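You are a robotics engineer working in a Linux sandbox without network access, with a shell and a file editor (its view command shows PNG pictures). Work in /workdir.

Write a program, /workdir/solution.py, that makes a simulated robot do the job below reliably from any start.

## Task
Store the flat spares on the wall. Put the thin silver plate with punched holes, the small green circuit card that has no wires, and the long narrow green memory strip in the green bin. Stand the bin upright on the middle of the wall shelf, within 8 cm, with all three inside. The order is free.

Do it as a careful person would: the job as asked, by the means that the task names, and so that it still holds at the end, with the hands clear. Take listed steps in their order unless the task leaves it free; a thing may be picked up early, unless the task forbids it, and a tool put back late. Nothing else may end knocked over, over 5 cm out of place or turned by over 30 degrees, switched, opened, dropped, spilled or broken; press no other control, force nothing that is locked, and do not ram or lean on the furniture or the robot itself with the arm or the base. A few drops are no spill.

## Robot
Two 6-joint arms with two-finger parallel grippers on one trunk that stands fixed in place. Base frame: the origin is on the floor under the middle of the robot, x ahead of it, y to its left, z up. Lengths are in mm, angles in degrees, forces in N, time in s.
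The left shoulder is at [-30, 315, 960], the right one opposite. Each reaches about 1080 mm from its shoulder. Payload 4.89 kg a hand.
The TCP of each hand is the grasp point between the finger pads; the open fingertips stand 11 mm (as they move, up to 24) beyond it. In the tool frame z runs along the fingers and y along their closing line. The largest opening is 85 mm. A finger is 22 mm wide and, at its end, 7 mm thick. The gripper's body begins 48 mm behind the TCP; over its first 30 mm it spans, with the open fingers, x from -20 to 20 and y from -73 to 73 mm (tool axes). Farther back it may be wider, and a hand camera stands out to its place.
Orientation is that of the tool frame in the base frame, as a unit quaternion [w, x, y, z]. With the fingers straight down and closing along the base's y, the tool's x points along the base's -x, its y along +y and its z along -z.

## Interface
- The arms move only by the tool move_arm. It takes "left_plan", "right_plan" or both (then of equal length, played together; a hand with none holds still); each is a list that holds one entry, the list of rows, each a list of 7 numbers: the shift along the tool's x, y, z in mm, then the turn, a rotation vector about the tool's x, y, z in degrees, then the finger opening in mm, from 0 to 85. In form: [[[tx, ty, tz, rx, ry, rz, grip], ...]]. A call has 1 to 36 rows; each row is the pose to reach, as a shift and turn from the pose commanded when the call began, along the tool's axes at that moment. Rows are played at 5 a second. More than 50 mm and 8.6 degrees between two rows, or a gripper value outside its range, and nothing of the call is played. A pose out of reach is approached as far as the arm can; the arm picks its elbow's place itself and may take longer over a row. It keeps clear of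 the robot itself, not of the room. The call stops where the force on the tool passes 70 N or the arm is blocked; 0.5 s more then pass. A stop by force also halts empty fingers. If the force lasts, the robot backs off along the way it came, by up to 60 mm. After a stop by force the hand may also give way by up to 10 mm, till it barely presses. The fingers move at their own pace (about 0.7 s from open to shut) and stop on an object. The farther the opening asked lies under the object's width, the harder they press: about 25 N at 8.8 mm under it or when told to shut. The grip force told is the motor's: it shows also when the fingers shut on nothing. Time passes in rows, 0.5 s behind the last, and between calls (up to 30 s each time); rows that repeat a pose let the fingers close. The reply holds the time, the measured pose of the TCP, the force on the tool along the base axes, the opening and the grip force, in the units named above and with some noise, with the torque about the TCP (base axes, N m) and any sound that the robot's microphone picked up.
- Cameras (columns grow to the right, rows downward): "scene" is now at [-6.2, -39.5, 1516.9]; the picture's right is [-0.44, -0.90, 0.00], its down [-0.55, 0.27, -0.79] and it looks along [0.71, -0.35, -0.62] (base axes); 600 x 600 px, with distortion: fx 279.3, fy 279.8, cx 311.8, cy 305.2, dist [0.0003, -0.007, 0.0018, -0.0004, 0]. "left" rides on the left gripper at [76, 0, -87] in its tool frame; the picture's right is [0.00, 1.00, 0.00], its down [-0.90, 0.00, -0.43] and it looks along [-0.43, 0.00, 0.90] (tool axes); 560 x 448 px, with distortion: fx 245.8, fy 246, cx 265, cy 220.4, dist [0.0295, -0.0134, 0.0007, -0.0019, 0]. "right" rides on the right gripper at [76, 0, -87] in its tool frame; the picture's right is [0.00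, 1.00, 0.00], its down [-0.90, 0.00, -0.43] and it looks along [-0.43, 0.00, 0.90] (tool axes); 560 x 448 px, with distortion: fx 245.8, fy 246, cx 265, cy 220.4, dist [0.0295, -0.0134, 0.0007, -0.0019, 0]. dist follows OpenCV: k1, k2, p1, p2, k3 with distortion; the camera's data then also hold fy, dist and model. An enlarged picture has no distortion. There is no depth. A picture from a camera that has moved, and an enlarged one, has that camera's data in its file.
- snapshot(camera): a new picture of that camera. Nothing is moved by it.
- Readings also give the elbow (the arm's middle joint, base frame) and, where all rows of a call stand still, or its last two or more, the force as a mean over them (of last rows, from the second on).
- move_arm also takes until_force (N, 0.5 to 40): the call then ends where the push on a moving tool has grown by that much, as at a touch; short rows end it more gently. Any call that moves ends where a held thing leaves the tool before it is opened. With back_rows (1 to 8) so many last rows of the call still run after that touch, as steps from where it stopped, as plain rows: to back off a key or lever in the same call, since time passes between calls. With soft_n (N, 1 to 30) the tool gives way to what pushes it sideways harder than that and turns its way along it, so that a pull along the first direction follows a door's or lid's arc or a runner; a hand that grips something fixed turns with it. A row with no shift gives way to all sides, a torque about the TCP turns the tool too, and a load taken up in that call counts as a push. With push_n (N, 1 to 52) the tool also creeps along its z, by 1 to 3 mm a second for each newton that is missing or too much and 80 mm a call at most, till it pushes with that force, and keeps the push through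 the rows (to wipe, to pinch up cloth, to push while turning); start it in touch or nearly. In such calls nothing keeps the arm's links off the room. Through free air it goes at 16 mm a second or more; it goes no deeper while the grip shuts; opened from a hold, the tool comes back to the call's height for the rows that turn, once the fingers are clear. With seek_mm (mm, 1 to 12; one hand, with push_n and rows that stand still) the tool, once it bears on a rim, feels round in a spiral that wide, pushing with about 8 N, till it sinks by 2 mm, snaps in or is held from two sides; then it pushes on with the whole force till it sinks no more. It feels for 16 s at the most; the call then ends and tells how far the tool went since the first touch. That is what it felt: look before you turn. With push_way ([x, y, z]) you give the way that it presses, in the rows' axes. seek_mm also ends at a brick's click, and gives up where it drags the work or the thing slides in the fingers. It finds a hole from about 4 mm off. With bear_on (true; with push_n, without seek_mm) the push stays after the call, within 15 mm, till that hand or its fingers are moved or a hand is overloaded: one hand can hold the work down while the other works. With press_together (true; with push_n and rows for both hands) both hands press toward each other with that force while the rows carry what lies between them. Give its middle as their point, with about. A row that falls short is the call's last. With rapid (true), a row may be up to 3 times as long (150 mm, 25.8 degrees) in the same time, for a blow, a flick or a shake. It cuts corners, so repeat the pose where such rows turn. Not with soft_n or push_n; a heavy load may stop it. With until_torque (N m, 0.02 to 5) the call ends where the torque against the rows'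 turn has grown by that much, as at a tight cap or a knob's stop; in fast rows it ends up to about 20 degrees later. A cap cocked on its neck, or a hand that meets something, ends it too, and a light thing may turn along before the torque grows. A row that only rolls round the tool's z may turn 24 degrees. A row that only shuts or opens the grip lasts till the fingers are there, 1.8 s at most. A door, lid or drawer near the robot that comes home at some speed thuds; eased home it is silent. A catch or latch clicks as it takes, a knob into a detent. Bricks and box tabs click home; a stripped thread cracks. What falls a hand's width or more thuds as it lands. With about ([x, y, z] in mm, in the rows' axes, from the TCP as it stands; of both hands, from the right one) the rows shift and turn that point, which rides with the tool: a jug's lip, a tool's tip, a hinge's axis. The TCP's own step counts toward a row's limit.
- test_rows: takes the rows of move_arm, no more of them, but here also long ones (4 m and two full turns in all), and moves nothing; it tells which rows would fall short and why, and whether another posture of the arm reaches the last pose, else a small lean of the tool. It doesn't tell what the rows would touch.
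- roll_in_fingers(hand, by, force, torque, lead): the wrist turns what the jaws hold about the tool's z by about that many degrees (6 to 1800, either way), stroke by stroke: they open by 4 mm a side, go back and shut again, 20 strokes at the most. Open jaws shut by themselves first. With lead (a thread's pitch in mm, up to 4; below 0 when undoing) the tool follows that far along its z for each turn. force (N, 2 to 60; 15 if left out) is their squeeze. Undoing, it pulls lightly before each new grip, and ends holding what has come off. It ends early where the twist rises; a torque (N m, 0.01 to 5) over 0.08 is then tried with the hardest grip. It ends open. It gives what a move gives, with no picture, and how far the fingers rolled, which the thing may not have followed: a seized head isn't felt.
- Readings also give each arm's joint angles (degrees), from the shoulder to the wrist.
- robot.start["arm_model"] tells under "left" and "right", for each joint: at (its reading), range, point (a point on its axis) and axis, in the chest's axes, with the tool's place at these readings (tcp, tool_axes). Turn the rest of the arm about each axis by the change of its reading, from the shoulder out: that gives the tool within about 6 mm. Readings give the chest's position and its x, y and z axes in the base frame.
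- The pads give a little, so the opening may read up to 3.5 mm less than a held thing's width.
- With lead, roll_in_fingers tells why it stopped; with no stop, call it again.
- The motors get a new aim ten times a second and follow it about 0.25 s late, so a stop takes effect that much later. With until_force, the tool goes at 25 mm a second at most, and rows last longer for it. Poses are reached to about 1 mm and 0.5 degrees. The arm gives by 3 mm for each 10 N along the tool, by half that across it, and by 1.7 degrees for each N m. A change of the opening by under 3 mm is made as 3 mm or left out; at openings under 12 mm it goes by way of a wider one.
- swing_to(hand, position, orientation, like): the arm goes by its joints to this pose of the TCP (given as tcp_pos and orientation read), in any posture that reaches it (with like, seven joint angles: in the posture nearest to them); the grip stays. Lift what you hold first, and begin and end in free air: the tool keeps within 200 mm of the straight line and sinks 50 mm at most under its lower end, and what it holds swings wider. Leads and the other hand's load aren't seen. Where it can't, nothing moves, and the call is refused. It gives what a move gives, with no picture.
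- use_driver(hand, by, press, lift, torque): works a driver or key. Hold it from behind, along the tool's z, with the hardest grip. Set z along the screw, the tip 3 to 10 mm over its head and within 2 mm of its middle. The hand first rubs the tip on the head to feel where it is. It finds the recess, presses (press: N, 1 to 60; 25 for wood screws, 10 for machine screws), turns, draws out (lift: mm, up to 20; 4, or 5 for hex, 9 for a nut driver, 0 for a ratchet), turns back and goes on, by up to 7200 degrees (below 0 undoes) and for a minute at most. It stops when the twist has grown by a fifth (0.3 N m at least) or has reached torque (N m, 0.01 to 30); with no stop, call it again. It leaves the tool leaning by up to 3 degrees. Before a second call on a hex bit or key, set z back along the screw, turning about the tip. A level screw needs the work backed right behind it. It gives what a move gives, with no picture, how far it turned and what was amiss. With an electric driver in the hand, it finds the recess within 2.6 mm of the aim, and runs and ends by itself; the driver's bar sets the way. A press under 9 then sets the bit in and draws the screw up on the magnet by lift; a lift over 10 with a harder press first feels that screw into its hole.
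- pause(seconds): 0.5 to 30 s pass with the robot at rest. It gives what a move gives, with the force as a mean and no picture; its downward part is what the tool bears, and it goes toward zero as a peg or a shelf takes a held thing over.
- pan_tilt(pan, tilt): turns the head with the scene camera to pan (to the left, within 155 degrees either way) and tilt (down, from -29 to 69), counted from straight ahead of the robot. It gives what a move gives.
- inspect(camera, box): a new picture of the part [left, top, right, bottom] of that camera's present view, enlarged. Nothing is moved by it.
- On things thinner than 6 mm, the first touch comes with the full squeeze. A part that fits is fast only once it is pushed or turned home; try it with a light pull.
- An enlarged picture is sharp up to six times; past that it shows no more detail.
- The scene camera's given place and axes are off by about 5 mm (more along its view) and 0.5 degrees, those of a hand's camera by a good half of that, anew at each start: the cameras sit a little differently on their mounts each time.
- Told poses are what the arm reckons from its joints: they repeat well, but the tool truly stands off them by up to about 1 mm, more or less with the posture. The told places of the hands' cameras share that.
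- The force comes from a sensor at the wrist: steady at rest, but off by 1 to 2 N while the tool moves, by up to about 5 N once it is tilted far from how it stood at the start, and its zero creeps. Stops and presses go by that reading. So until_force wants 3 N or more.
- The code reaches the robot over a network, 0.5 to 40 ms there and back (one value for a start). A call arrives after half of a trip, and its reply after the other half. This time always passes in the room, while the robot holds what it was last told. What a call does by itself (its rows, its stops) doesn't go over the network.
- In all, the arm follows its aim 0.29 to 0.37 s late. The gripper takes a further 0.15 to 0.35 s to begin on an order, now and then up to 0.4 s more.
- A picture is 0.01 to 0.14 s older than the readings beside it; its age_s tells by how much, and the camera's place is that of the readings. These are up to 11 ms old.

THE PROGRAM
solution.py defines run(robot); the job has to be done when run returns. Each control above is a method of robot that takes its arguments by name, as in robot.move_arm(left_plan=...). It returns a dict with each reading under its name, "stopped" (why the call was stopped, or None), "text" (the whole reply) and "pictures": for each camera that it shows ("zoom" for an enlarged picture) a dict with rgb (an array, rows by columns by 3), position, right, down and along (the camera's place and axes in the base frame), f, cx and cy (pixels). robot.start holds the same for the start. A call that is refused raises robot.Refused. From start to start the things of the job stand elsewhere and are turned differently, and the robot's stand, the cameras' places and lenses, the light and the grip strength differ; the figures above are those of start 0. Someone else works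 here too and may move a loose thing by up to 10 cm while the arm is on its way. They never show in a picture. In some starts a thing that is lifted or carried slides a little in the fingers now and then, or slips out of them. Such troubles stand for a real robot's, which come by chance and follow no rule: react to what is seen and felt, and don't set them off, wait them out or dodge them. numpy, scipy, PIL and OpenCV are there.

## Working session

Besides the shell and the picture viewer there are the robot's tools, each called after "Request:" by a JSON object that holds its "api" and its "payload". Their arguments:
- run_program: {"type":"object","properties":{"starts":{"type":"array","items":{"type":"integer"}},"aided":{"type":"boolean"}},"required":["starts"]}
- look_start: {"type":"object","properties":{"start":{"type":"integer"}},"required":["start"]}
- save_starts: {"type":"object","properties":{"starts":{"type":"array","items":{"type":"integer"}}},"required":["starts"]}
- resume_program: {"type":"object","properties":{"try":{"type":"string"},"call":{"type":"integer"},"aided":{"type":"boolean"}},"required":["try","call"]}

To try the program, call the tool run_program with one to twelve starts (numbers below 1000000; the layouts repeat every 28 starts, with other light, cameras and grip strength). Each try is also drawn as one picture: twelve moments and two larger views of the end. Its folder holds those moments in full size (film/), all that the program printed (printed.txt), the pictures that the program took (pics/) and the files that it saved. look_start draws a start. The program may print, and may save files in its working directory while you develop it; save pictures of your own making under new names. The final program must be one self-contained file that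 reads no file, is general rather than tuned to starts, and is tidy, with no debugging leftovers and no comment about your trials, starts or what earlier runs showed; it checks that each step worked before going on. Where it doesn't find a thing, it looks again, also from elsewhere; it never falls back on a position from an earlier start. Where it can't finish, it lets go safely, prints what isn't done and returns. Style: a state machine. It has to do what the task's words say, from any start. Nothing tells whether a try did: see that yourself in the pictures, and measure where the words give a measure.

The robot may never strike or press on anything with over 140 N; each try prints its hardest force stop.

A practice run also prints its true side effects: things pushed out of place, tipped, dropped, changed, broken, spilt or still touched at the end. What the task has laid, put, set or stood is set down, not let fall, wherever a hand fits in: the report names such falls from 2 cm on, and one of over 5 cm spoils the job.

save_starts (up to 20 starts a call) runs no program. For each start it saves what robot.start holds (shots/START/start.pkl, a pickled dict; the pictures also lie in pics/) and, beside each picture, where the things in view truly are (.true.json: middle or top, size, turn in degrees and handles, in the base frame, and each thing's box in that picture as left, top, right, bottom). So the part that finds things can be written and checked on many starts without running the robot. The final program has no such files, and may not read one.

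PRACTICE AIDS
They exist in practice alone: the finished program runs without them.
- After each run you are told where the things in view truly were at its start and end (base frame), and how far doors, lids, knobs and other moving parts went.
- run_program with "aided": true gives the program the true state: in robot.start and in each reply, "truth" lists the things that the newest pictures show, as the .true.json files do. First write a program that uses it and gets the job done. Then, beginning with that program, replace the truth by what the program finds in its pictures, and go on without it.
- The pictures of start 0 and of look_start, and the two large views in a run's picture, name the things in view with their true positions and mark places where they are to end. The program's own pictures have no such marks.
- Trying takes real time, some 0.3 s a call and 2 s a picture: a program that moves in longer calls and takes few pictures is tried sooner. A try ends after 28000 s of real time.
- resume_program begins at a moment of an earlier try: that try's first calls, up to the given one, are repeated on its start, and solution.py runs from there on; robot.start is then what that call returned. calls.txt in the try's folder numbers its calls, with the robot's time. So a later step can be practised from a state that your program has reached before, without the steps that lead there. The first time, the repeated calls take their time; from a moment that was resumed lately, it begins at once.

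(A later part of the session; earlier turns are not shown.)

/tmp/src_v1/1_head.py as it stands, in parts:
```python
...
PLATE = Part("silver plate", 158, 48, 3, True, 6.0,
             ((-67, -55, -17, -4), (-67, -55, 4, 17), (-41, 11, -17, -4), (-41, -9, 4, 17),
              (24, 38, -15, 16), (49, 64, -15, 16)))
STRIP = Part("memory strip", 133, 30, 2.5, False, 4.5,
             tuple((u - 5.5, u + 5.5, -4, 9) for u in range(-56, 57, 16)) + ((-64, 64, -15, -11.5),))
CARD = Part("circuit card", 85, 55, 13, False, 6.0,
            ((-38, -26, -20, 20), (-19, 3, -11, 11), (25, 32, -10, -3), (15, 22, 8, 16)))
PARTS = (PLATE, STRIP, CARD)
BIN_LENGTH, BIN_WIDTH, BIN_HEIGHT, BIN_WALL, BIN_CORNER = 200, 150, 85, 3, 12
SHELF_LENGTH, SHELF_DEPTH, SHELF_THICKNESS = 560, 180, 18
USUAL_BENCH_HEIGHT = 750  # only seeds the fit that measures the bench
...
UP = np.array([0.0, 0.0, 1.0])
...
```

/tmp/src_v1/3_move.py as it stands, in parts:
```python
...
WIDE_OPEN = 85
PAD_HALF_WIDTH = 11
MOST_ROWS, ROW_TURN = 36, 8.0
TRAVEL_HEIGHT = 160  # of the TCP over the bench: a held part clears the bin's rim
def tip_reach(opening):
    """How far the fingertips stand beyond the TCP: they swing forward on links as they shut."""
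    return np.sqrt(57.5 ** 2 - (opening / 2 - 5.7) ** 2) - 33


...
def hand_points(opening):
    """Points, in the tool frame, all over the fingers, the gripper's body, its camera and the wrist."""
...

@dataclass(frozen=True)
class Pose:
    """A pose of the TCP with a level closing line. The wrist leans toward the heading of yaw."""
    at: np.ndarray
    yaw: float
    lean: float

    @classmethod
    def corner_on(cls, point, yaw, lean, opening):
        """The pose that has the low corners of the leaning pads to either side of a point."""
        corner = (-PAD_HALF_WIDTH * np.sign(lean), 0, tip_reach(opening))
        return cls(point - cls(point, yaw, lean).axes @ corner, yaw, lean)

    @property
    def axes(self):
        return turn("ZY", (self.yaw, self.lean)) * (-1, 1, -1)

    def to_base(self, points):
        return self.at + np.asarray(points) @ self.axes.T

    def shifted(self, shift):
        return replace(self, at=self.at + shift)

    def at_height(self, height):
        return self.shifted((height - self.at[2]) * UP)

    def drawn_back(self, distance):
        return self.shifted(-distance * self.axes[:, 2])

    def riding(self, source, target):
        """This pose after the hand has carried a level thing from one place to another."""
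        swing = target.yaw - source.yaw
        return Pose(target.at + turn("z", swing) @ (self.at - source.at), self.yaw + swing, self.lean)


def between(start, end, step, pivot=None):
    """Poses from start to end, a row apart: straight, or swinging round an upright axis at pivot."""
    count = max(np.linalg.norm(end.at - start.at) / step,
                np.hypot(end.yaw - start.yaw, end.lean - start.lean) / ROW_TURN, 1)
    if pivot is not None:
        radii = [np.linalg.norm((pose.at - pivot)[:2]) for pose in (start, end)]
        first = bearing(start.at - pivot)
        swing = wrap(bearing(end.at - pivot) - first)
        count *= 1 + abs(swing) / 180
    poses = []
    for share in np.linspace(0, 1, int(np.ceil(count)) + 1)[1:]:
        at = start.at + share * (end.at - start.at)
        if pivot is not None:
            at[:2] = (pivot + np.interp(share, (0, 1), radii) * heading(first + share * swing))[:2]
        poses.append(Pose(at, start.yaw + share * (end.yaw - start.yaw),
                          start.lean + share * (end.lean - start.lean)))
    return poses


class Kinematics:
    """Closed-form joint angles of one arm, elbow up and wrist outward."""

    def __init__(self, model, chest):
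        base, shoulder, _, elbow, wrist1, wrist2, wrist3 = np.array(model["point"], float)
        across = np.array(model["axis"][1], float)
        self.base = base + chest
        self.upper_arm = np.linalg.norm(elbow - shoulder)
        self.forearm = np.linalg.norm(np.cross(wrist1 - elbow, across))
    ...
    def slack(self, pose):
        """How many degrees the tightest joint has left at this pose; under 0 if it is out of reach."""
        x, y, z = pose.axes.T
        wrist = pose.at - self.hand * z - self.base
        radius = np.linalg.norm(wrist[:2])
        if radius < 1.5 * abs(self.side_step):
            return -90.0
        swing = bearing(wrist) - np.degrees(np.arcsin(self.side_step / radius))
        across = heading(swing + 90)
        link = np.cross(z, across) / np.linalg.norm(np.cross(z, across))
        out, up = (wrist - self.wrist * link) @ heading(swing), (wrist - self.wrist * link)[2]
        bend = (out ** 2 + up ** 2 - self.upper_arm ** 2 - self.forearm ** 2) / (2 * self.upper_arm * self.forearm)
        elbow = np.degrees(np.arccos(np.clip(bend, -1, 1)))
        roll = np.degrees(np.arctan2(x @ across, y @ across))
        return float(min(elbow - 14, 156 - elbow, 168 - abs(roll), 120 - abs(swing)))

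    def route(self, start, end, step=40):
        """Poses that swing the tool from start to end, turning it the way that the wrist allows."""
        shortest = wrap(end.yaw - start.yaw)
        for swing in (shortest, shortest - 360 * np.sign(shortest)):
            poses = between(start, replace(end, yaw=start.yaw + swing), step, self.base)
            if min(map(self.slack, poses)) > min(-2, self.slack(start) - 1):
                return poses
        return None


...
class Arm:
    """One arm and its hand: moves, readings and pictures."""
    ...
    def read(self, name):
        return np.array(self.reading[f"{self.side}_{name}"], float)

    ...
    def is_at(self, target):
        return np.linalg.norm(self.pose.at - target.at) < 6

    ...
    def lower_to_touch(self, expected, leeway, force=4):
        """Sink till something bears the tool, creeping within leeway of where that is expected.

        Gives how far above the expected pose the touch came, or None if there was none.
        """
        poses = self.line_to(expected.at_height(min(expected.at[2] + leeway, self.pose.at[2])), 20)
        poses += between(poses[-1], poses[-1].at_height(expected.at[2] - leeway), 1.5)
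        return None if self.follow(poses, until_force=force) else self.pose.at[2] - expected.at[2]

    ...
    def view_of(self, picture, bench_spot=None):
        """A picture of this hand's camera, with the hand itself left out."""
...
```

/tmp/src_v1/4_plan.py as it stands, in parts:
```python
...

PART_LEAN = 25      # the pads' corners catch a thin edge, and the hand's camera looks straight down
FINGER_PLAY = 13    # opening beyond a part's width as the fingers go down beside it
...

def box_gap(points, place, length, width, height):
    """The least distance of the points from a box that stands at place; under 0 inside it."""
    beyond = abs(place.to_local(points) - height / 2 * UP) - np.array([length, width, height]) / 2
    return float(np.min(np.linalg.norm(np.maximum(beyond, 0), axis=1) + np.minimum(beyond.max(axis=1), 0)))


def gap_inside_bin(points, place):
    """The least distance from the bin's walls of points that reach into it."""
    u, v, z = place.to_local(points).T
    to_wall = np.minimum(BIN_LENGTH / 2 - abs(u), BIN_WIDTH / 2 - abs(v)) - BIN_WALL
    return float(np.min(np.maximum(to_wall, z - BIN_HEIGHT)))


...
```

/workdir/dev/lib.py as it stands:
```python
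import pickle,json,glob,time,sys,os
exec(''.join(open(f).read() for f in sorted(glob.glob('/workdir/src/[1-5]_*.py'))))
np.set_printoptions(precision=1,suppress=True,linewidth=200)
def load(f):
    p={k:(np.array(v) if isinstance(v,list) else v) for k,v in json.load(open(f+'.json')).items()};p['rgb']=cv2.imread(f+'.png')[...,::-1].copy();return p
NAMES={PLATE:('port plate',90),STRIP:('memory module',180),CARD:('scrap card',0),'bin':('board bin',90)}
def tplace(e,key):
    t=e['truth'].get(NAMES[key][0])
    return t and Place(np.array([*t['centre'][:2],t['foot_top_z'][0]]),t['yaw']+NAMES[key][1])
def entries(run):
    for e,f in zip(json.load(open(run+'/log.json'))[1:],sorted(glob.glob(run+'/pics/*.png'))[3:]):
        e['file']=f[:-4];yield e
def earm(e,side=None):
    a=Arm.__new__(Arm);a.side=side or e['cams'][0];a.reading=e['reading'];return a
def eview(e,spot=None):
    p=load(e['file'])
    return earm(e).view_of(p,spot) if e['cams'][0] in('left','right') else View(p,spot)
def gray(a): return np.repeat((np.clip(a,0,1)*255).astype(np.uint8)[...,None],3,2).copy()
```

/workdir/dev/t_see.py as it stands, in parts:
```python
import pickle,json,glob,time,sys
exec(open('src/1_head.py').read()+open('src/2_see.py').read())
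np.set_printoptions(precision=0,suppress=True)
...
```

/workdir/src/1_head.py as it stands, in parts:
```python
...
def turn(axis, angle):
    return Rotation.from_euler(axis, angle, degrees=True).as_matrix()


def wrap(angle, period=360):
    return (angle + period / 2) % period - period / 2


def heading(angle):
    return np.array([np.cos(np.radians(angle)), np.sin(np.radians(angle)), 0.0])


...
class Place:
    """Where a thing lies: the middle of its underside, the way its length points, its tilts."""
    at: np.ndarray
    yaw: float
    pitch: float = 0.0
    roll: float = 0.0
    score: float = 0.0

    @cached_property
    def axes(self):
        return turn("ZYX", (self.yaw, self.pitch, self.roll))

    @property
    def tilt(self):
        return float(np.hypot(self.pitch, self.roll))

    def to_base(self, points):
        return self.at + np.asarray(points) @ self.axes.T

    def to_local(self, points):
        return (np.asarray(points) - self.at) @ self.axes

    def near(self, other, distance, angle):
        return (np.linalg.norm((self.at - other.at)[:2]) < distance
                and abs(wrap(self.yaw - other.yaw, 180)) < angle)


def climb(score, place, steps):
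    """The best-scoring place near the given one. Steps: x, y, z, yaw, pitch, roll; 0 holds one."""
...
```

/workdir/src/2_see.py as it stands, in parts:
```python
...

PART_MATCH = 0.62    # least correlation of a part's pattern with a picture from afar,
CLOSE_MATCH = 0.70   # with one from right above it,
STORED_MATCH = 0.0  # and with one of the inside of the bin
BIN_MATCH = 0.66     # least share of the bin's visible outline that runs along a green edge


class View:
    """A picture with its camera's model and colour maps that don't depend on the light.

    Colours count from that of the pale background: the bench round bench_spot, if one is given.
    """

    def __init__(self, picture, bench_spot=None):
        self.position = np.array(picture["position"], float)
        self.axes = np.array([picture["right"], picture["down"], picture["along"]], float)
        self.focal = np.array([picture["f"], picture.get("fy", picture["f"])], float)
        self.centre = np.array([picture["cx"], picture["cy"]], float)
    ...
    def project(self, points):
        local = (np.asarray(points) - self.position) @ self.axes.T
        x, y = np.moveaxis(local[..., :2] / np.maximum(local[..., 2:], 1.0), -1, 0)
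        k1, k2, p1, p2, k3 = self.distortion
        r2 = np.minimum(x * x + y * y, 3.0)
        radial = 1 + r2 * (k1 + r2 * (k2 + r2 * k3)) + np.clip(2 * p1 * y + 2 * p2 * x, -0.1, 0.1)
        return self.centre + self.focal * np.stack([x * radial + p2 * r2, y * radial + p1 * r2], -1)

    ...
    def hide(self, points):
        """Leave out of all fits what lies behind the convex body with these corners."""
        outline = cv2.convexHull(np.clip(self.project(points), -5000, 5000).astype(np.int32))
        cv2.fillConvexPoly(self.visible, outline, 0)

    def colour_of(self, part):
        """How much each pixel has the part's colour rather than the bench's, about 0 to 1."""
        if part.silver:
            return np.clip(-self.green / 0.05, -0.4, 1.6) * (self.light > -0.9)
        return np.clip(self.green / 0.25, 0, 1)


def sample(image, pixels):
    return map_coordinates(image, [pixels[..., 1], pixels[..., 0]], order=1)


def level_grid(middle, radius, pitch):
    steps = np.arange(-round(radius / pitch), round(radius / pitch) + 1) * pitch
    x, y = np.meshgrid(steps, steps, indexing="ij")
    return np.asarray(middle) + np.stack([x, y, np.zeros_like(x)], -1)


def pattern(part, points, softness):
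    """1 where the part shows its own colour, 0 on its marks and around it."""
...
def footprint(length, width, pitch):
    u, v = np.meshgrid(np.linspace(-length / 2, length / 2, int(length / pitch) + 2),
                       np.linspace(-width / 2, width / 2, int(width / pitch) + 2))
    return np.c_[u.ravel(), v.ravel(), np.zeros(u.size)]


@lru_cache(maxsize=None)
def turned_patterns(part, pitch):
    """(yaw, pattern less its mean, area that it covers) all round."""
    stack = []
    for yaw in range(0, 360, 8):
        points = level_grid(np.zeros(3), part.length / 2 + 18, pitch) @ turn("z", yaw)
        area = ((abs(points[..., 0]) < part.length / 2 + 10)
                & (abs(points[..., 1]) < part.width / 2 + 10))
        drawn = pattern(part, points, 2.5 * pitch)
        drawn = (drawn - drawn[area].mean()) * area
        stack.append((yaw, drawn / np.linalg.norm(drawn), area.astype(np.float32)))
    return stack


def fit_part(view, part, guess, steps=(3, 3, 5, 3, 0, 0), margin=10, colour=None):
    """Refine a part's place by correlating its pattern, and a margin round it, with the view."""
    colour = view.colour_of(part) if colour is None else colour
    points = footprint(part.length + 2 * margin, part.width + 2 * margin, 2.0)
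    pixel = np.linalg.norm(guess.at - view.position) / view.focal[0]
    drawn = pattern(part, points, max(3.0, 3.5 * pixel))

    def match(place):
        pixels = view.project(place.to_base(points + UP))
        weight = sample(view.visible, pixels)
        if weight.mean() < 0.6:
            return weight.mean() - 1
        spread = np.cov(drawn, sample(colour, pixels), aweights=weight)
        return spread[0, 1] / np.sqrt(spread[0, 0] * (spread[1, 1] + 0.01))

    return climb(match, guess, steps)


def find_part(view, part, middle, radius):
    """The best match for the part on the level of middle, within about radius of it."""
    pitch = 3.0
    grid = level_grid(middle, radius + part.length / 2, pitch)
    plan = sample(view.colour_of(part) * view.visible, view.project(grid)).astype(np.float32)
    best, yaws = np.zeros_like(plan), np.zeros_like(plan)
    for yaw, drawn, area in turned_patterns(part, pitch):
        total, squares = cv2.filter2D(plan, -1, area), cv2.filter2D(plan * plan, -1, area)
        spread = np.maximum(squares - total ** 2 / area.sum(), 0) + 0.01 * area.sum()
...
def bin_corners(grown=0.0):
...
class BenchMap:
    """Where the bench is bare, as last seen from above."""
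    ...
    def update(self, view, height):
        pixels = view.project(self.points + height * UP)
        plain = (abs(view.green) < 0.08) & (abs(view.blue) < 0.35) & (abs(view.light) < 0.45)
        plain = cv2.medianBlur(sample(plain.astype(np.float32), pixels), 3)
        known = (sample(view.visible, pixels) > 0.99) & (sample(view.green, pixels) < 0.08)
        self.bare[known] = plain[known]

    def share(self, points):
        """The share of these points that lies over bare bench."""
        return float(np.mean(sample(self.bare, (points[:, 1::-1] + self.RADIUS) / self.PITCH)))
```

```bash
cd /workdir && cat > dev/edit.py <<'E'
def sub(f,a,b):
    f='/workdir/src/'+f;s=open(f).read();assert s.count(a)==1,(f,a,s.count(a));open(f,'w').write(s.replace(a,b))
def span(f,a,z,b):
    f='/workdir/src/'+f;s=open(f).read();i=s.index(a);j=s.index(z,i+1) if z else len(s);open(f,'w').write(s[:i]+b+s[j:])
E
python3 - <<'E'
exec(open('/workdir/dev/edit.py').read())
f='2_see.py'
span(f,'PART_MATCH','\n\nclass View','''PART_MATCH = 0.62   # least correlation of a part's pattern with a picture from afar,
CLOSE_MATCH = 0.70  # with one from right above it,
MARKS_MATCH = 0.50  # and of its marks alone, without its outline
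BIN_MATCH = 0.66    # least share of the bin's visible outline that runs along a green edge
''')
sub(f,'''    def colour_of(self, part):
        """How much each pixel has the part's colour rather than the bench's, about 0 to 1."""
        if part.silver:
            return np.clip(-self.green / 0.05, -0.4, 1.6) * (self.light > -0.9)
        return np.clip(self.green / 0.25, 0, 1)
''','''    def hide_beyond(self, edge):
        """Leave out of all fits what is seen past the bench's front edge."""
        rays = self.rays(np.argwhere(np.ones_like(self.visible))[:, ::-1])
        outward = np.cross(edge.at - self.position, heading(edge.yaw))
        self.visible *= (rays @ outward < 0).reshape(self.visible.shape)

    def colour_of(self, part, in_bin):
        """How much each pixel has the part's colour rather than that under it, about 0 to 1."""
        green = np.clip(self.green / 0.25, 0, 1)
        if not part.silver:
            return green
        return 1 - green if in_bin else np.clip(-self.green / 0.05, -0.4, 1.6) * (self.light > -0.9)
''')
span(f,'@lru_cache(maxsize=None)\ndef turned_patterns','@lru_cache(maxsize=None)\ndef bin_corners','''@lru_cache(maxsize=None)
def turned_patterns(part, pitch, margin):
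    """(yaw, pattern less its mean, area that it covers) all round."""
    stack = []
    for yaw in range(0, 360, 8):
        points = level_grid(np.zeros(3), part.length / 2 + 18, pitch) @ turn("z", yaw)
        area = ((abs(points[..., 0]) < part.length / 2 + margin)
                & (abs(points[..., 1]) < part.width / 2 + margin))
        drawn = pattern(part, points, 2.5 * pitch)
        drawn = (drawn - drawn[area].mean()) * area
        stack.append((yaw, drawn / np.linalg.norm(drawn), area.astype(np.float32)))
    return stack


class PartMatcher:
    """Correlates a part's pattern, and a margin round it, with a view."""

    def __init__(self, view, part, in_bin=False):
        self.view, self.part = view, part
        self.colour = view.colour_of(part, in_bin)
        self.margin = 0 if in_bin and not part.silver else 10

    def fit(self, guess, steps=(3, 3, 0, 3, 0, 0), margin=None):
        view, part = self.view, self.part
        margin = self.margin if margin is None else margin
        points = footprint(part.length + 2 * margin, part.width + 2 * margin, 2.0)
        pixel = np.linalg.norm(guess.at - view.position) / view.focal[0]
        drawn = pattern(part, points, max(3.0, 3.5 * pixel))

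        def match(place):
            pixels = view.project(place.to_base(points + UP))
            weight = sample(view.visible, pixels)
            if weight.mean() < 0.5:
                return weight.mean() - 1
            spread = np.cov(drawn, sample(self.colour, pixels), aweights=weight)
            return spread[0, 1] / np.sqrt((spread[0, 0] + 1e-6) * (spread[1, 1] + 0.01))

        return climb(match, guess, steps)

    def find(self, middle, radius, pitch=3.0):
        """The best match on the level of middle, within radius of it."""
        grid = level_grid(middle, radius + self.part.length / 2, pitch)
        plan = sample(self.colour * self.view.visible, self.view.project(grid)).astype(np.float32)
        best, yaws = np.zeros_like(plan), np.zeros_like(plan)
        for yaw, drawn, area in turned_patterns(self.part, pitch, self.margin):
            total, squares = cv2.filter2D(plan, -1, area), cv2.filter2D(plan * plan, -1, area)
            spread = np.maximum(squares - total ** 2 / area.sum(), 0) + 0.01 * area.sum()
            match = cv2.filter2D(plan, -1, drawn) / np.sqrt(spread)
            yaws[match > best] = yaw
            best = np.maximum(best, match)
        best[np.linalg.norm(grid - middle, axis=-1) > radius] = 0
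        fits = []
        for _ in range(4):
            peak = np.unravel_index(best.argmax(), best.shape)
            fits += [self.fit(Place(grid[peak], float(yaws[peak]) + about)) for about in (0, 180)]
            best[np.linalg.norm(grid - grid[peak], axis=-1) < 4 * pitch] = 0
        return max(fits, key=lambda place: place.score)

    def identify(self, middle, radius):
        """From close by: the part's place, its height too, if both outline and marks agree; or None."""
        place = self.fit(self.find(middle, radius), (3, 3, 5, 3, 0, 0))
        marks = self.fit(place, (1, 1, 0, 1, 0, 0), margin=0)
        return place if place.score > CLOSE_MATCH and marks.score > MARKS_MATCH else None


def find_in_bin(view, part, bin_place):
    matcher = PartMatcher(view, part, in_bin=True)
    place = matcher.find(bin_place.at + 2 * BIN_WALL * UP, (BIN_LENGTH - part.length) / 2 + 35, pitch=2.0)
    return matcher.fit(place, (2, 2, 4, 2, 0, 0))


''')
span(f,'    def share(self, points):',None,'''    def is_bare(self, points):
        return sample(self.bare, (points[:, 1::-1] + self.RADIUS) / self.PITCH) > 0.5


''')

f='3_move.py'
sub(f,'''        """The pose that has the low corners of the leaning pads to either side of a point."""
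        corner = (-PAD_HALF_WIDTH * np.sign(lean), 0, tip_reach(opening))''','''        """The pose that has the pads' low corners to either side of a point; if upright, those ahead."""
        corner = (PAD_HALF_WIDTH if lean < 0 else -PAD_HALF_WIDTH, 0, tip_reach(opening))''')
sub(f,'''    @property
    def axes(self):
        return turn("ZY"''','''    @cached_property
    def axes(self):
        return turn("ZY"''')
span(f,'def between(','class Kinematics','''def between(start, end, step, pivot=None):
    """Poses from start to end, a row apart: straight, but bowed round an upright axis at pivot."""
    line = np.linspace(start.at, end.at, 100)
    if pivot is not None:
        spokes = (line - pivot) * (1, 1, 0)
        radii = np.linalg.norm(spokes, axis=1)
        line += spokes * np.maximum(min(radii[0], radii[-1], 450) / radii - 1, 0)[:, None]
    run = np.r_[0, np.cumsum(np.linalg.norm(np.diff(line, axis=0), axis=1))]
    count = max(run[-1] / step, np.hypot(end.yaw - start.yaw, end.lean - start.lean) / ROW_TURN, 1)
    return [Pose(np.array([np.interp(share * run[-1], run, column) for column in line.T]),
                 start.yaw + share * (end.yaw - start.yaw), start.lean + share * (end.lean - start.lean))
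            for share in np.linspace(0, 1, int(np.ceil(count)) + 1)[1:]]


''')
sub(f,'elbow - 14','elbow - 20')
sub(f,'"""Poses that swing the tool from','"""Poses that take the tool from')
sub(f,'''        Gives how far above the expected pose the touch came, or None if there was none.
''','''        Gives how far above the expected pose the tool was stopped, or None if it wasn't.
''')

f='4_plan.py'
span(f,'PART_LEAN','\n\ndef box_gap','''LOOK_LEAN = 25      # has the hand's camera look straight down
FINGER_PLAY = 13    # opening beyond a part's width as the fingers go down beside it
RELEASE_PLAY = 6    # the same, as they let go of it in the bin
EDGE_INSET = 22     # of a part's middle from the bench's edge, as it juts over it
EDGE_GAP = 6        # between that edge and the fingers,
EDGE_DEPTH = 13     # which reach that far below the part
LAY_DIP = 6         # a part held off its middle is tipped that much, to bring its free end down
WALL_OPENING = 32   # as the fingers go over the bin's wall
SHELF_HOP = 35      # of the carried bin over the shelf
SPOT_IN_BIN = {PLATE: 0, STRIP: -8, CARD: 35}
''')
span(f,'@dataclass(frozen=True)\nclass BinCarry',None,'''@dataclass(frozen=True)
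class Way:
    """A way to do a step: its cost, the arm, the poses that it must reach, and the step's plan."""
    cost: float
    arm: Arm
    poses: list
    plan: object


@dataclass(frozen=True)
class Hold:
    """How a hand takes hold of a part that lies at place, and the places that it draws it through."""
    place: Place
    pose: Pose
    opening: float
    stations: tuple = ()

    def pose_at(self, place):
        return self.pose.riding(self.place, place)


@dataclass(frozen=True)
class BinCarry:
    """The poses by which one hand takes the bin by an end wall and stands it on the shelf."""
    grip: Pose
    lifted: Pose
    stand: Pose

    @property
    def approach(self):
        return self.grip.drawn_back(40).shifted(45 * UP)

    @property
    def over_shelf(self):
        return self.stand.shifted(SHELF_HOP * UP)

    @property
    def poses(self):
        return [self.approach, self.grip, self.lifted, self.over_shelf, self.stand, self.stand.drawn_back(100)]


class World:
    """What has been seen and felt so far."""

    def __init__(self):
        self.bench_height = USUAL_BENCH_HEIGHT
        self.bench_doubt = 30
        self.bench = BenchMap()
        self.edge = None
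        self.edge_spots = ()  # where along the edge a hand's camera has seen it
        self.bin = None
        self.shelf = None
        self.lying = {}       # part: its place on the bench
        self.stored = set()   # the parts seen in the bin
        self.shelved = False

    def on_bench(self, point):
        return np.r_[point[:2], self.bench_height]

    def level(self, place):
        return Place(self.on_bench(place.at), place.yaw)

    def hover(self, pose):
        return pose.at_height(self.bench_height + TRAVEL_HEIGHT)

    @property
    def bin_is_up(self):
        return self.bin.at[2] > self.shelf.at[2] - BIN_HEIGHT

    def shelf_gap(self, points):
        """The least distance of the points from the shelf, its brackets and the room below them."""
        return box_gap(points + 300 * UP, self.shelf, SHELF_LENGTH + 20, SHELF_DEPTH + 20, 300)

    def gap(self, points, but=None):
        """The least distance of the points from the shelf, the bin and the loose parts."""
        gaps = [self.shelf_gap(points), box_gap(points, self.level(self.bin), BIN_LENGTH, BIN_WIDTH, BIN_HEIGHT)]
        gaps += [box_gap(points, self.level(place), part.length, part.width, part.height)
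                 for part, place in self.lying.items() if part != but]
        return min(gaps)

    def clutter(self, points):
        """The share of the points that lies neither over bare bench nor beyond its edge."""
        return float(np.mean(~self.bench.is_bare(points) & (self.edge.to_local(points)[:, 1] > 15)))


class Planner:
    """Lists the ways to do each step."""

    def __init__(self, world, arms):
        self.world, self.arms = world, arms

    @staticmethod
    def ways(arms, poses, plan, cost=0.0):
        """A way for each arm that reaches the poses. Tight joints, turning and waking an arm add cost."""
        for arm in arms if cost < np.inf else ():
            slack = min(map(arm.kinematics.slack, poses))
            if slack > 0:
                turning = abs(wrap(poses[0].yaw - arm.pose.yaw)) / 60
                yield Way(cost + max(0, 6 - slack) + turning + 4 * arm.is_at(arm.rest), arm, poses, plan)

    def crowding(self, pose, opening, part):
        """A cost for how tight it is round a hand that is down on the bench; infinite if it won't fit."""
        points = pose.to_base(hand_points(opening))
        gap = self.world.gap(points, but=part)
        low = points[points[:, 2] < self.world.bench_height + BIN_HEIGHT]
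        return np.inf if gap < 5 else max(0, 15 - gap) + 8 * self.world.clutter(low)

    def lookouts(self, spot, height):
        """Poses that have a hand's camera look straight down at a spot."""
        for yaw in range(0, 360, 30):
            pose = Pose(self.world.on_bench(spot) + height * UP + 32 * heading(yaw), yaw, LOOK_LEAN)
            if self.world.shelf_gap(pose.to_base(hand_points(WIDE_OPEN))) > 60:
                yield from self.ways(self.arms, [pose], pose, abs(wrap(yaw - self.world.shelf.yaw - 90)) / 40)

    def handle_grips(self, part, place):
        """(cost, pose) with the pads beside the block that stands up from the part."""
        along, width = part.handle
        for about, lean in product((0, 180), (10, 0, 20, 30, -10, -20)):
            reach = (PAD_HALF_WIDTH - abs(lean) / 5) * (-1 if lean < 0 else 1)
            corner = place.to_base((along, 0, 2.5)) + reach * heading(place.yaw + about)
            yield abs(lean - 5) / 4, Pose.corner_on(corner, place.yaw + about, lean, width)

    def edge_grips(self, part, place):
        """(cost, pose) with the pads reaching below the part where it juts over the bench's edge."""
        edge = self.world.edge
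        skew = wrap(place.yaw - edge.yaw - 90, 180)
        yaw, slant = edge.yaw + 90 + skew, np.radians(abs(skew))
        for gap, lean in product((EDGE_GAP, EDGE_GAP + 6), (0, 10, 20)):
            back = (edge.to_local(place.at)[1] + gap) / np.cos(slant) + (part.width / 2 + 15) * np.tan(slant)
            if abs(skew) < 15 and back < min(part.length / 2 - 2 * PAD_HALF_WIDTH, EDGE_INSET + 22):
                back += EDGE_DEPTH * np.tan(np.radians(lean))
                corner = place.at - back * heading(yaw) - EDGE_DEPTH * UP
                yield (gap + lean) / 4, Pose.corner_on(corner, yaw, lean, part.width)

    def part_grips(self, part, place):
        """Holds that are deep enough to carry the part by, with an arm that also reaches into the bin."""
        opening = part.width + FINGER_PLAY
        for cost, pose in self.handle_grips(part, place) if part.handle else self.edge_grips(part, place):
            hold = Hold(place, pose, opening)
            cost += self.crowding(pose, opening, part)
            for way in self.ways(self.arms, [self.world.hover(pose), pose], hold, cost):
                if any(self.part_lays(way.arm, part, hold)):
                    yield way

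    def part_lays(self, arm, part, hold):
        """Poses that have the held part, or the fingers below it, on the bin's floor."""
        place = self.world.level(self.world.bin)
        room = int((BIN_LENGTH - part.length) / 2 - BIN_WALL - 10)
        height, dip = (BIN_WALL, 0) if part.handle else (BIN_WALL + EDGE_DEPTH, LAY_DIP)
        for about, spot in product((0, 180), range(-room, room + 1, 5)):
            lay = hold.pose_at(Place(place.to_base((spot, 0, height)), place.yaw + about))
            lay = replace(lay, lean=lay.lean + dip)
            gap = gap_inside_bin(lay.to_base(hand_points(part.held_width + RELEASE_PLAY) * (1, 0, 1)), place)
            if gap > 4:
                cost = abs(spot - SPOT_IN_BIN[part]) / 10 + max(0, 12 - gap)
                yield from self.ways([arm], [self.world.hover(lay), lay], lay, cost)

    def is_clear(self, part, path):
        """Whether the part can be drawn along the bench through these places."""
        body = footprint(part.length, part.width, 12) + UP
        swept = np.vstack([place.to_base(body) for place in path[1:]])
        fresh = swept[np.any(abs(path[0].to_local(swept))[:, :2] > np.array([part.length, part.width]) / 2 + 12, axis=1)]
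        return (self.world.gap(swept, but=part) > min(4, self.world.gap(path[0].to_base(body), but=part) - 1)
                and (len(fresh) < 20 or self.world.clutter(fresh) < 0.3))

    def part_shifts(self, part, place):
        """Pinches on the part's long edges that draw it along the bench till it juts over the edge."""
        edge, opening = self.world.edge, part.width + FINGER_PLAY
        swing = wrap(edge.yaw + 90 - place.yaw, 180)
        pinches = []
        for about, lean, along in product((0, 180), (25, 15, 35, -15, -25), (0, -20, 20, -40, 40)):
            pose = Pose.corner_on(place.to_base((along, 0, 0)), place.yaw + about, lean, opening)
            cost = self.crowding(pose, opening, part) + abs(lean - 22) / 8 + abs(along) / 4
            pinches += self.ways(self.arms, [self.world.hover(pose), pose], pose, cost)
        goals = [Place(self.world.on_bench(edge.to_base((spot, EDGE_INSET, 0))), place.yaw + angle)
                 for spot in self.world.edge_spots[::6] for angle in (swing, swing - np.copysign(180, swing))]

        def length(goal):
            return np.linalg.norm(goal.at - place.at) / 40 + abs(goal.yaw - place.yaw) / 30

        for goal in sorted(goals, key=length) if pinches else ():
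            for middle in (Place(goal.at, place.yaw), Place((place.at + goal.at) / 2, goal.yaw)):
                path = glide([place, middle, goal])
                for pinch in sorted(pinches, key=lambda way: way.cost)[:25] if self.is_clear(part, path) else ():
                    hold = Hold(place, pinch.plan, opening, (middle, goal))
                    poses = [hold.pose_at(station) for station in path]
                    poses = [pinch.poses[0], *poses, self.world.hover(poses[-1])]
                    if all(pinch.arm.kinematics.slack(pose) > 1 for pose in reversed(poses)):
                        tight = max(self.crowding(pose, opening, part) for pose in poses[2:-1])
                        grip = tight < np.inf and min(self.part_grips(part, goal), key=lambda way: way.cost, default=None)
                        if grip:
                            yield Way(pinch.cost + length(goal) + tight + grip.cost, pinch.arm, poses, hold)
                        if tight < np.inf:
                            break

    def part_slides(self, part, place):
        """Presses with shut fingertips that slide the part to where the fingers can get round it."""
        takes = self.part_grips if part.handle else self.part_shifts
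        for distance, way in product((35, 60, 90, 130), range(0, 360, 30)):
            goal = Place(place.at + distance * heading(way), place.yaw)
            if (self.world.edge.to_local(goal.at)[1] < 40 or not self.is_clear(part, glide([place, goal]))
                    or not any(takes(part, goal))):
                continue
            presses = []
            for yaw, lean in product(range(0, 360, 30), (10, 25, 45, -25)):
                hold = Hold(place, Pose.corner_on(place.at + 2 * UP, place.yaw + yaw, lean, 0), 0, (goal,))
                poses = [self.world.hover(hold.pose), hold.pose, hold.pose_at(goal)]
                tight = max(self.crowding(pose, 0, part) for pose in poses[1:])
                presses += self.ways(self.arms, poses, hold, tight + distance / 30 + abs(lean - 10) / 20)
            yield from sorted(presses, key=lambda way: way.cost)[:3]

    def shelf_lookouts(self):
        """Poses that have a hand's camera look at the shelf from in front and above."""
        shelf = self.world.shelf
        for away, height in product((320, 380), (210, 150)):
            pose = Pose(shelf.to_base((0, -away, height)), shelf.yaw + 90, -40)
            yield from self.ways(self.arms, [pose], pose, (away - height) / 30)

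    def bin_carries(self):
        """Ways to carry the bin. The hand leans along the gripped wall: that reaches the shelf."""
        world, shelf = self.world, self.world.shelf
        source = world.bin if world.bin_is_up else world.level(world.bin)
        along, away, _ = shelf.to_local(source.at)
        rises = [away] if world.bin_is_up else [min(away, -260), -260]
        leans = [sign * lean for sign in (-1, 1) for lean in range(25, 60, 5)]
        for end, side, lean, about, rise in product((-1, 1), (-90, 90), leans, (0, 180), rises):
            sine, cosine = np.sin(np.radians(lean)), np.cos(np.radians(lean))
            depth = 48 * cosine - 20 * abs(sine) - 5  # keeps the gripper's body off the rim
            wall = source.to_base((end * (BIN_LENGTH - BIN_WALL) / 2, 0, BIN_HEIGHT - depth))
            grip = Pose(wall + 6 * sine * heading(source.yaw + side), source.yaw + side, lean)
            carry = BinCarry(grip, grip.riding(source, Place(shelf.to_base((along, rise, SHELF_HOP)), source.yaw)),
                             grip.riding(source, Place(shelf.to_base((0, -8, 0)), shelf.yaw + about)))
            yield from self.ways(self.arms, carry.poses, carry, abs(abs(lean) - 35) / 5 + abs(rise - away) / 70)


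''')
sub(f,'''@dataclass(frozen=True)
class Way:''','''def glide(stations):
    """Places along the way through the stations, the first among them."""
    return stations[:1] + [Place(a.at + share * (b.at - a.at), a.yaw + share * (b.yaw - a.yaw))
                           for a, b in zip(stations, stations[1:]) for share in (0.25, 0.5, 0.75, 1)]


@dataclass(frozen=True)
class Way:''')
E
cat > dev/t_plan.py <<'E'
exec(open('/workdir/dev/lib.py').read())
from multiprocessing import Pool
def one(job):
    s,seed=job
    rng=np.random.default_rng(seed*100+s)
    T={}
    for c in ['scene','left','right']:
        for t in json.load(open(f'/workdir/shots/{s}/pics/000_{c}.true.json'))['things']: T.setdefault(t['name'],t)
    class R: start=pickle.load(open(f'/workdir/shots/{s}/start.pkl','rb'))
    w=World();arms=[Arm(R,'left'),Arm(R,'right')];P=Planner(w,arms);e=dict(truth=T)
    w.bench_height=760;w.bin=tplace(e,'bin');B=Place(w.bin.at,w.bin.yaw-180)
    w.shelf=Place(B.to_base((10,475,438)),B.yaw);w.edge=Place(B.to_base((0,-150,0)),B.yaw);w.edge_spots=np.arange(-700,490,5)
    for a in arms:
        v=a.view_of(R.start['pictures'][a.side],w.bin.at);v.hide(w.bin.to_base(bin_corners(4)));w.bench.update(v,760)
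    w.lying={p:tplace(e,p) for p in PARTS};out=f'{s}'
    best=lambda g,n=None:min(islice(g,n),key=lambda x:x.cost,default=None)
    for p in PARTS:
        if seed:
            for _ in range(50):
                q=Place(w.lying[p].at+rng.uniform(40,100)*heading(rng.uniform(0,360)),w.lying[p].yaw+rng.uniform(-60,60))
                body=q.to_base(footprint(p.length,p.width,10)+UP);l=w.edge.to_local(body)
                if w.gap(body,but=p)>8 and l[:,1].min()>-10 and l[:,1].max()<310 and l[:,0].max()<560: w.lying[p]=q;break
        t=time.time()
        for n,g,k in (('grip',P.part_grips,None),('shift',P.part_shifts,6),('SLIDE',P.part_slides,9)):
            b=None if (n=='shift' and p.handle) else best(g(p,w.lying[p]),k)
            if b: break
        out+=f" | {p.name[-5:]} "+(f"{n} {b.arm.side[0]} c{b.cost:.0f} l{b.plan.pose.lean}" if b else 'NONE')
        if b and n=='shift':
            g=best(P.part_grips(p,b.plan.stations[-1]));out+=f" d{np.linalg.norm(b.plan.stations[-1].at-w.lying[p].at):.0f} >{g.arm.side[0]} l{g.plan.pose.lean}"
        out+=f' {time.time()-t:.1f}s';del w.lying[p]
    if seed: w.bin=Place(w.bin.at+B.axes@(rng.uniform(-100,100),rng.uniform(-50,40),0),w.bin.yaw+rng.uniform(-60,60))
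    b=best(P.bin_carries());out+=' | bin '+(f"{b.arm.side[0]} c{b.cost:.0f} l{b.plan.grip.lean}" if b else 'NONE')
    return out
cv2.setNumThreads(1)
with Pool(os.cpu_count()) as p:
    for o in p.imap(one,[(s,int(k)) for k in sys.argv[1:] for s in range(28)]): print(o,flush=True)
E
nproc; OMP_NUM_THREADS=1 OPENBLAS_NUM_THREADS=1 python3 dev/t_plan.py 0
```

```text
2
0 | plate shift r c6 l25 d78 >r l0 0.1s | strip shift r c16 l25 d334 >l l0 0.2s |  card grip l c4 l10 0.0s | bin r c1 l-35
1 | plate shift r c5 l25 d100 >r l0 0.1s | strip shift l c7 l25 d21 >l l0 0.1s |  card grip l c2 l0 0.0s | bin r c0 l-35
2 | plate shift l c7 l25 d154 >l l0 0.1s | strip SLIDE r c10 l45 12.8s |  card grip r c2 l0 0.0s | bin r c0 l-35
3 | plate shift l c11 l25 d220 >l l0 0.1s | strip shift l c6 l25 d116 >l l0 0.1s |  card grip r c2 l10 0.0s | bin r c0 l-35
4 | plate shift l c8 l25 d121 >r l0 0.1s | strip shift l c9 l25 d89 >l l0 0.1s |  card grip r c3 l10 0.0s | bin r c0 l-35
5 | plate shift r c7 l25 d74 >r l0 0.1s | strip shift l c7 l25 d33 >l l0 0.1s |  card grip l c7 l20 0.0s | bin r c0 l-35
6 | plate shift l c8 l25 d142 >r l0 0.1s | strip shift l c12 l-15 d51 >l l0 0.1s |  card grip l c3 l10 0.0s | bin r c0 l-35
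7 | plate shift r c7 l25 d140 >r l0 0.1s | strip shift l c10 l25 d43 >l l0 0.1s |  card grip l c2 l0 0.0s | bin r c0 l-35
8 | plate shift r c11 l25 d185 >l l0 0.1s | strip shift r c19 l35 d75 >l l0 0.1s |  card grip l c1 l0 0.0s | bin r c1 l-35
9 | plate shift l c9 l25 d108 >r l0 0.1s | strip shift l c13 l-15 d52 >l l0 0.1s |  card grip r c2 l0 0.0s | bin r c1 l-35
10 | plate shift l c8 l25 d124 >r l0 0.1s | strip shift l c12 l-15 d45 >l l0 0.1s |  card grip r c11 l30 0.0s | bin r c0 l-35
11 | plate shift r c9 l25 d140 >r l0 0.1s | strip shift l c12 l-15 d30 >l l0 0.1s |  card grip r c2 l10 0.0s | bin r c1 l-35
12 | plate shift r c9 l25 d174 >r l0 0.1s | strip shift l c17 l-15 d198 >l l0 0.1s |  card grip r c2 l10 0.0s | bin l c0 l35
13 | plate shift l c7 l25 d98 >r l0 0.1s | strip shift l c9 l25 d43 >l l0 0.1s |  card grip l c2 l0 0.0s | bin l c0 l35
14 | plate shift r c4 l25 d65 >r l0 0.1s | strip shift l c6 l25 d121 >l l0 0.1s |  card grip r c9 l30 0.0s | bin l c0 l35
15 | plate shift r c6 l25 d97 >r l0 0.1s | strip shift l c16 l25 d57 >l l0 0.1s |  card grip r c6 l20 0.0s | bin l c0 l35
16 | plate shift l c8 l25 d128 >l l0 0.1s | strip shift l c16 l-15 d203 >l l0 0.1s |  card SLIDE r c9 l45 0.2s | bin r c0 l-35
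17 | plate shift l c6 l25 d56 >r l0 0.1s | strip shift l c13 l25 d170 >l l0 0.1s |  card grip l c2 l10 0.0s | bin l c0 l-35
18 | plate shift r c7 l25 d80 >r l0 0.1s | strip shift l c10 l25 d36 >l l0 0.1s |  card grip l c6 l20 0.0s | bin l c0 l35
19 | plate shift r c8 l25 d174 >l l0 0.1s | strip shift l c7 l25 d66 >l l0 0.1s |  card grip r c2 l10 0.0s | bin r c0 l-35
20 | plate shift l c5 l25 d95 >r l0 0.1s | strip shift l c7 l25 d66 >l l0 0.1s |  card grip r c2 l0 0.0s | bin r c0 l-35
21 | plate shift r c7 l25 d109 >r l0 0.1s | strip SLIDE r c6 l10 0.8s |  card grip l c5 l20 0.0s | bin r c0 l-35
22 | plate shift r c7 l25 d111 >r l0 0.1s | strip shift l c7 l25 d100 >l l0 0.1s |  card SLIDE r c8 l45 0.2s | bin l c0 l35
23 | plate shift l c8 l25 d118 >r l0 0.1s | strip shift l c12 l25 d208 >l l0 0.1s |  card grip r c6 l20 0.0s | bin r c0 l-35
24 | plate shift l c5 l25 d57 >l l0 0.1s | strip shift l c11 l15 d57 >l l0 0.1s |  card grip r c3 l0 0.0s | bin r c1 l-35
25 | plate shift l c9 l25 d219 >r l0 0.2s | strip shift l c10 l25 d44 >l l0 0.1s |  card grip l c1 l10 0.0s | bin l c0 l35
26 | plate shift r c6 l25 d88 >r l0 0.1s | strip shift l c5 l25 d103 >l l0 0.1s |  card grip l c2 l0 0.0s | bin r c0 l-35
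27 | plate shift l c7 l25 d172 >r l0 0.1s | strip shift l c10 l25 d110 >l l0 0.1s |  card grip r c2 l10 0.0s | bin l c0 l35
```

```bash
cd /workdir && cat > /tmp/t.py <<'E'
exec(open('/workdir/dev/lib.py').read())
class R: start=pickle.load(open(f'/workdir/shots/16/start.pkl','rb'))
k=Arm(R,'right').kinematics;print(k.__dict__);print(R.start['arm_model']['right']['range'])
for lean in (-25,0,10,20,30,40):
    print(lean,[[ (lambda a:(a[0],a[-1]) if a else None)([r for r in range(150,1400,5) if k.slack(Pose(np.r_[k.base[:2],z]+r*heading(0),yaw,lean))>0]) for z in (780,860,920)] for yaw in (0,50,-50)])
E
python3 /tmp/t.py
```

```text
{'base': array([  60.1, -419.9,  959.9]), 'upper_arm': np.float64(444.71530218781544), 'forearm': np.float64(392.06304420754196), 'side_step': np.float64(133.9993), 'wrist': np.float64(141.4045260944642), 'hand': np.float64(142.00003521126322)}
[[-170.0, 170.0], [-95.0, 112.0], [0.0, 0.0], [2.0, 164.0], [-66.0, 273.0], [-170.0, 170.0], [-175.0, 175.0]]
-25 [[(370, 1010), (400, 1020), (400, 1020)], [(375, 1000), (385, 1005), (370, 1005)], [(350, 995), (380, 1005), (375, 1000)]]
0 [[(350, 970), (345, 970), (325, 965)], [(350, 970), (345, 970), (325, 965)], [(350, 970), (345, 970), (325, 965)]]
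10 [[(325, 945), (315, 945), (285, 935)], [(335, 955), (330, 955), (305, 950)], [(335, 955), (325, 955), (290, 945)]]
20 [[(295, 915), (280, 910), (240, 905)], [(315, 935), (310, 935), (280, 930)], [(310, 935), (295, 930), (250, 925)]]
30 [[(265, 885), (245, 880), (200, 870)], [(295, 920), (290, 915), (260, 910)], [(285, 915), (260, 910), (210, 900)]]
40 [[(235, 850), (210, 845), (165, 835)], [(275, 895), (265, 895), (235, 885)], [(255, 890), (230, 885), (170, 875)]]
```

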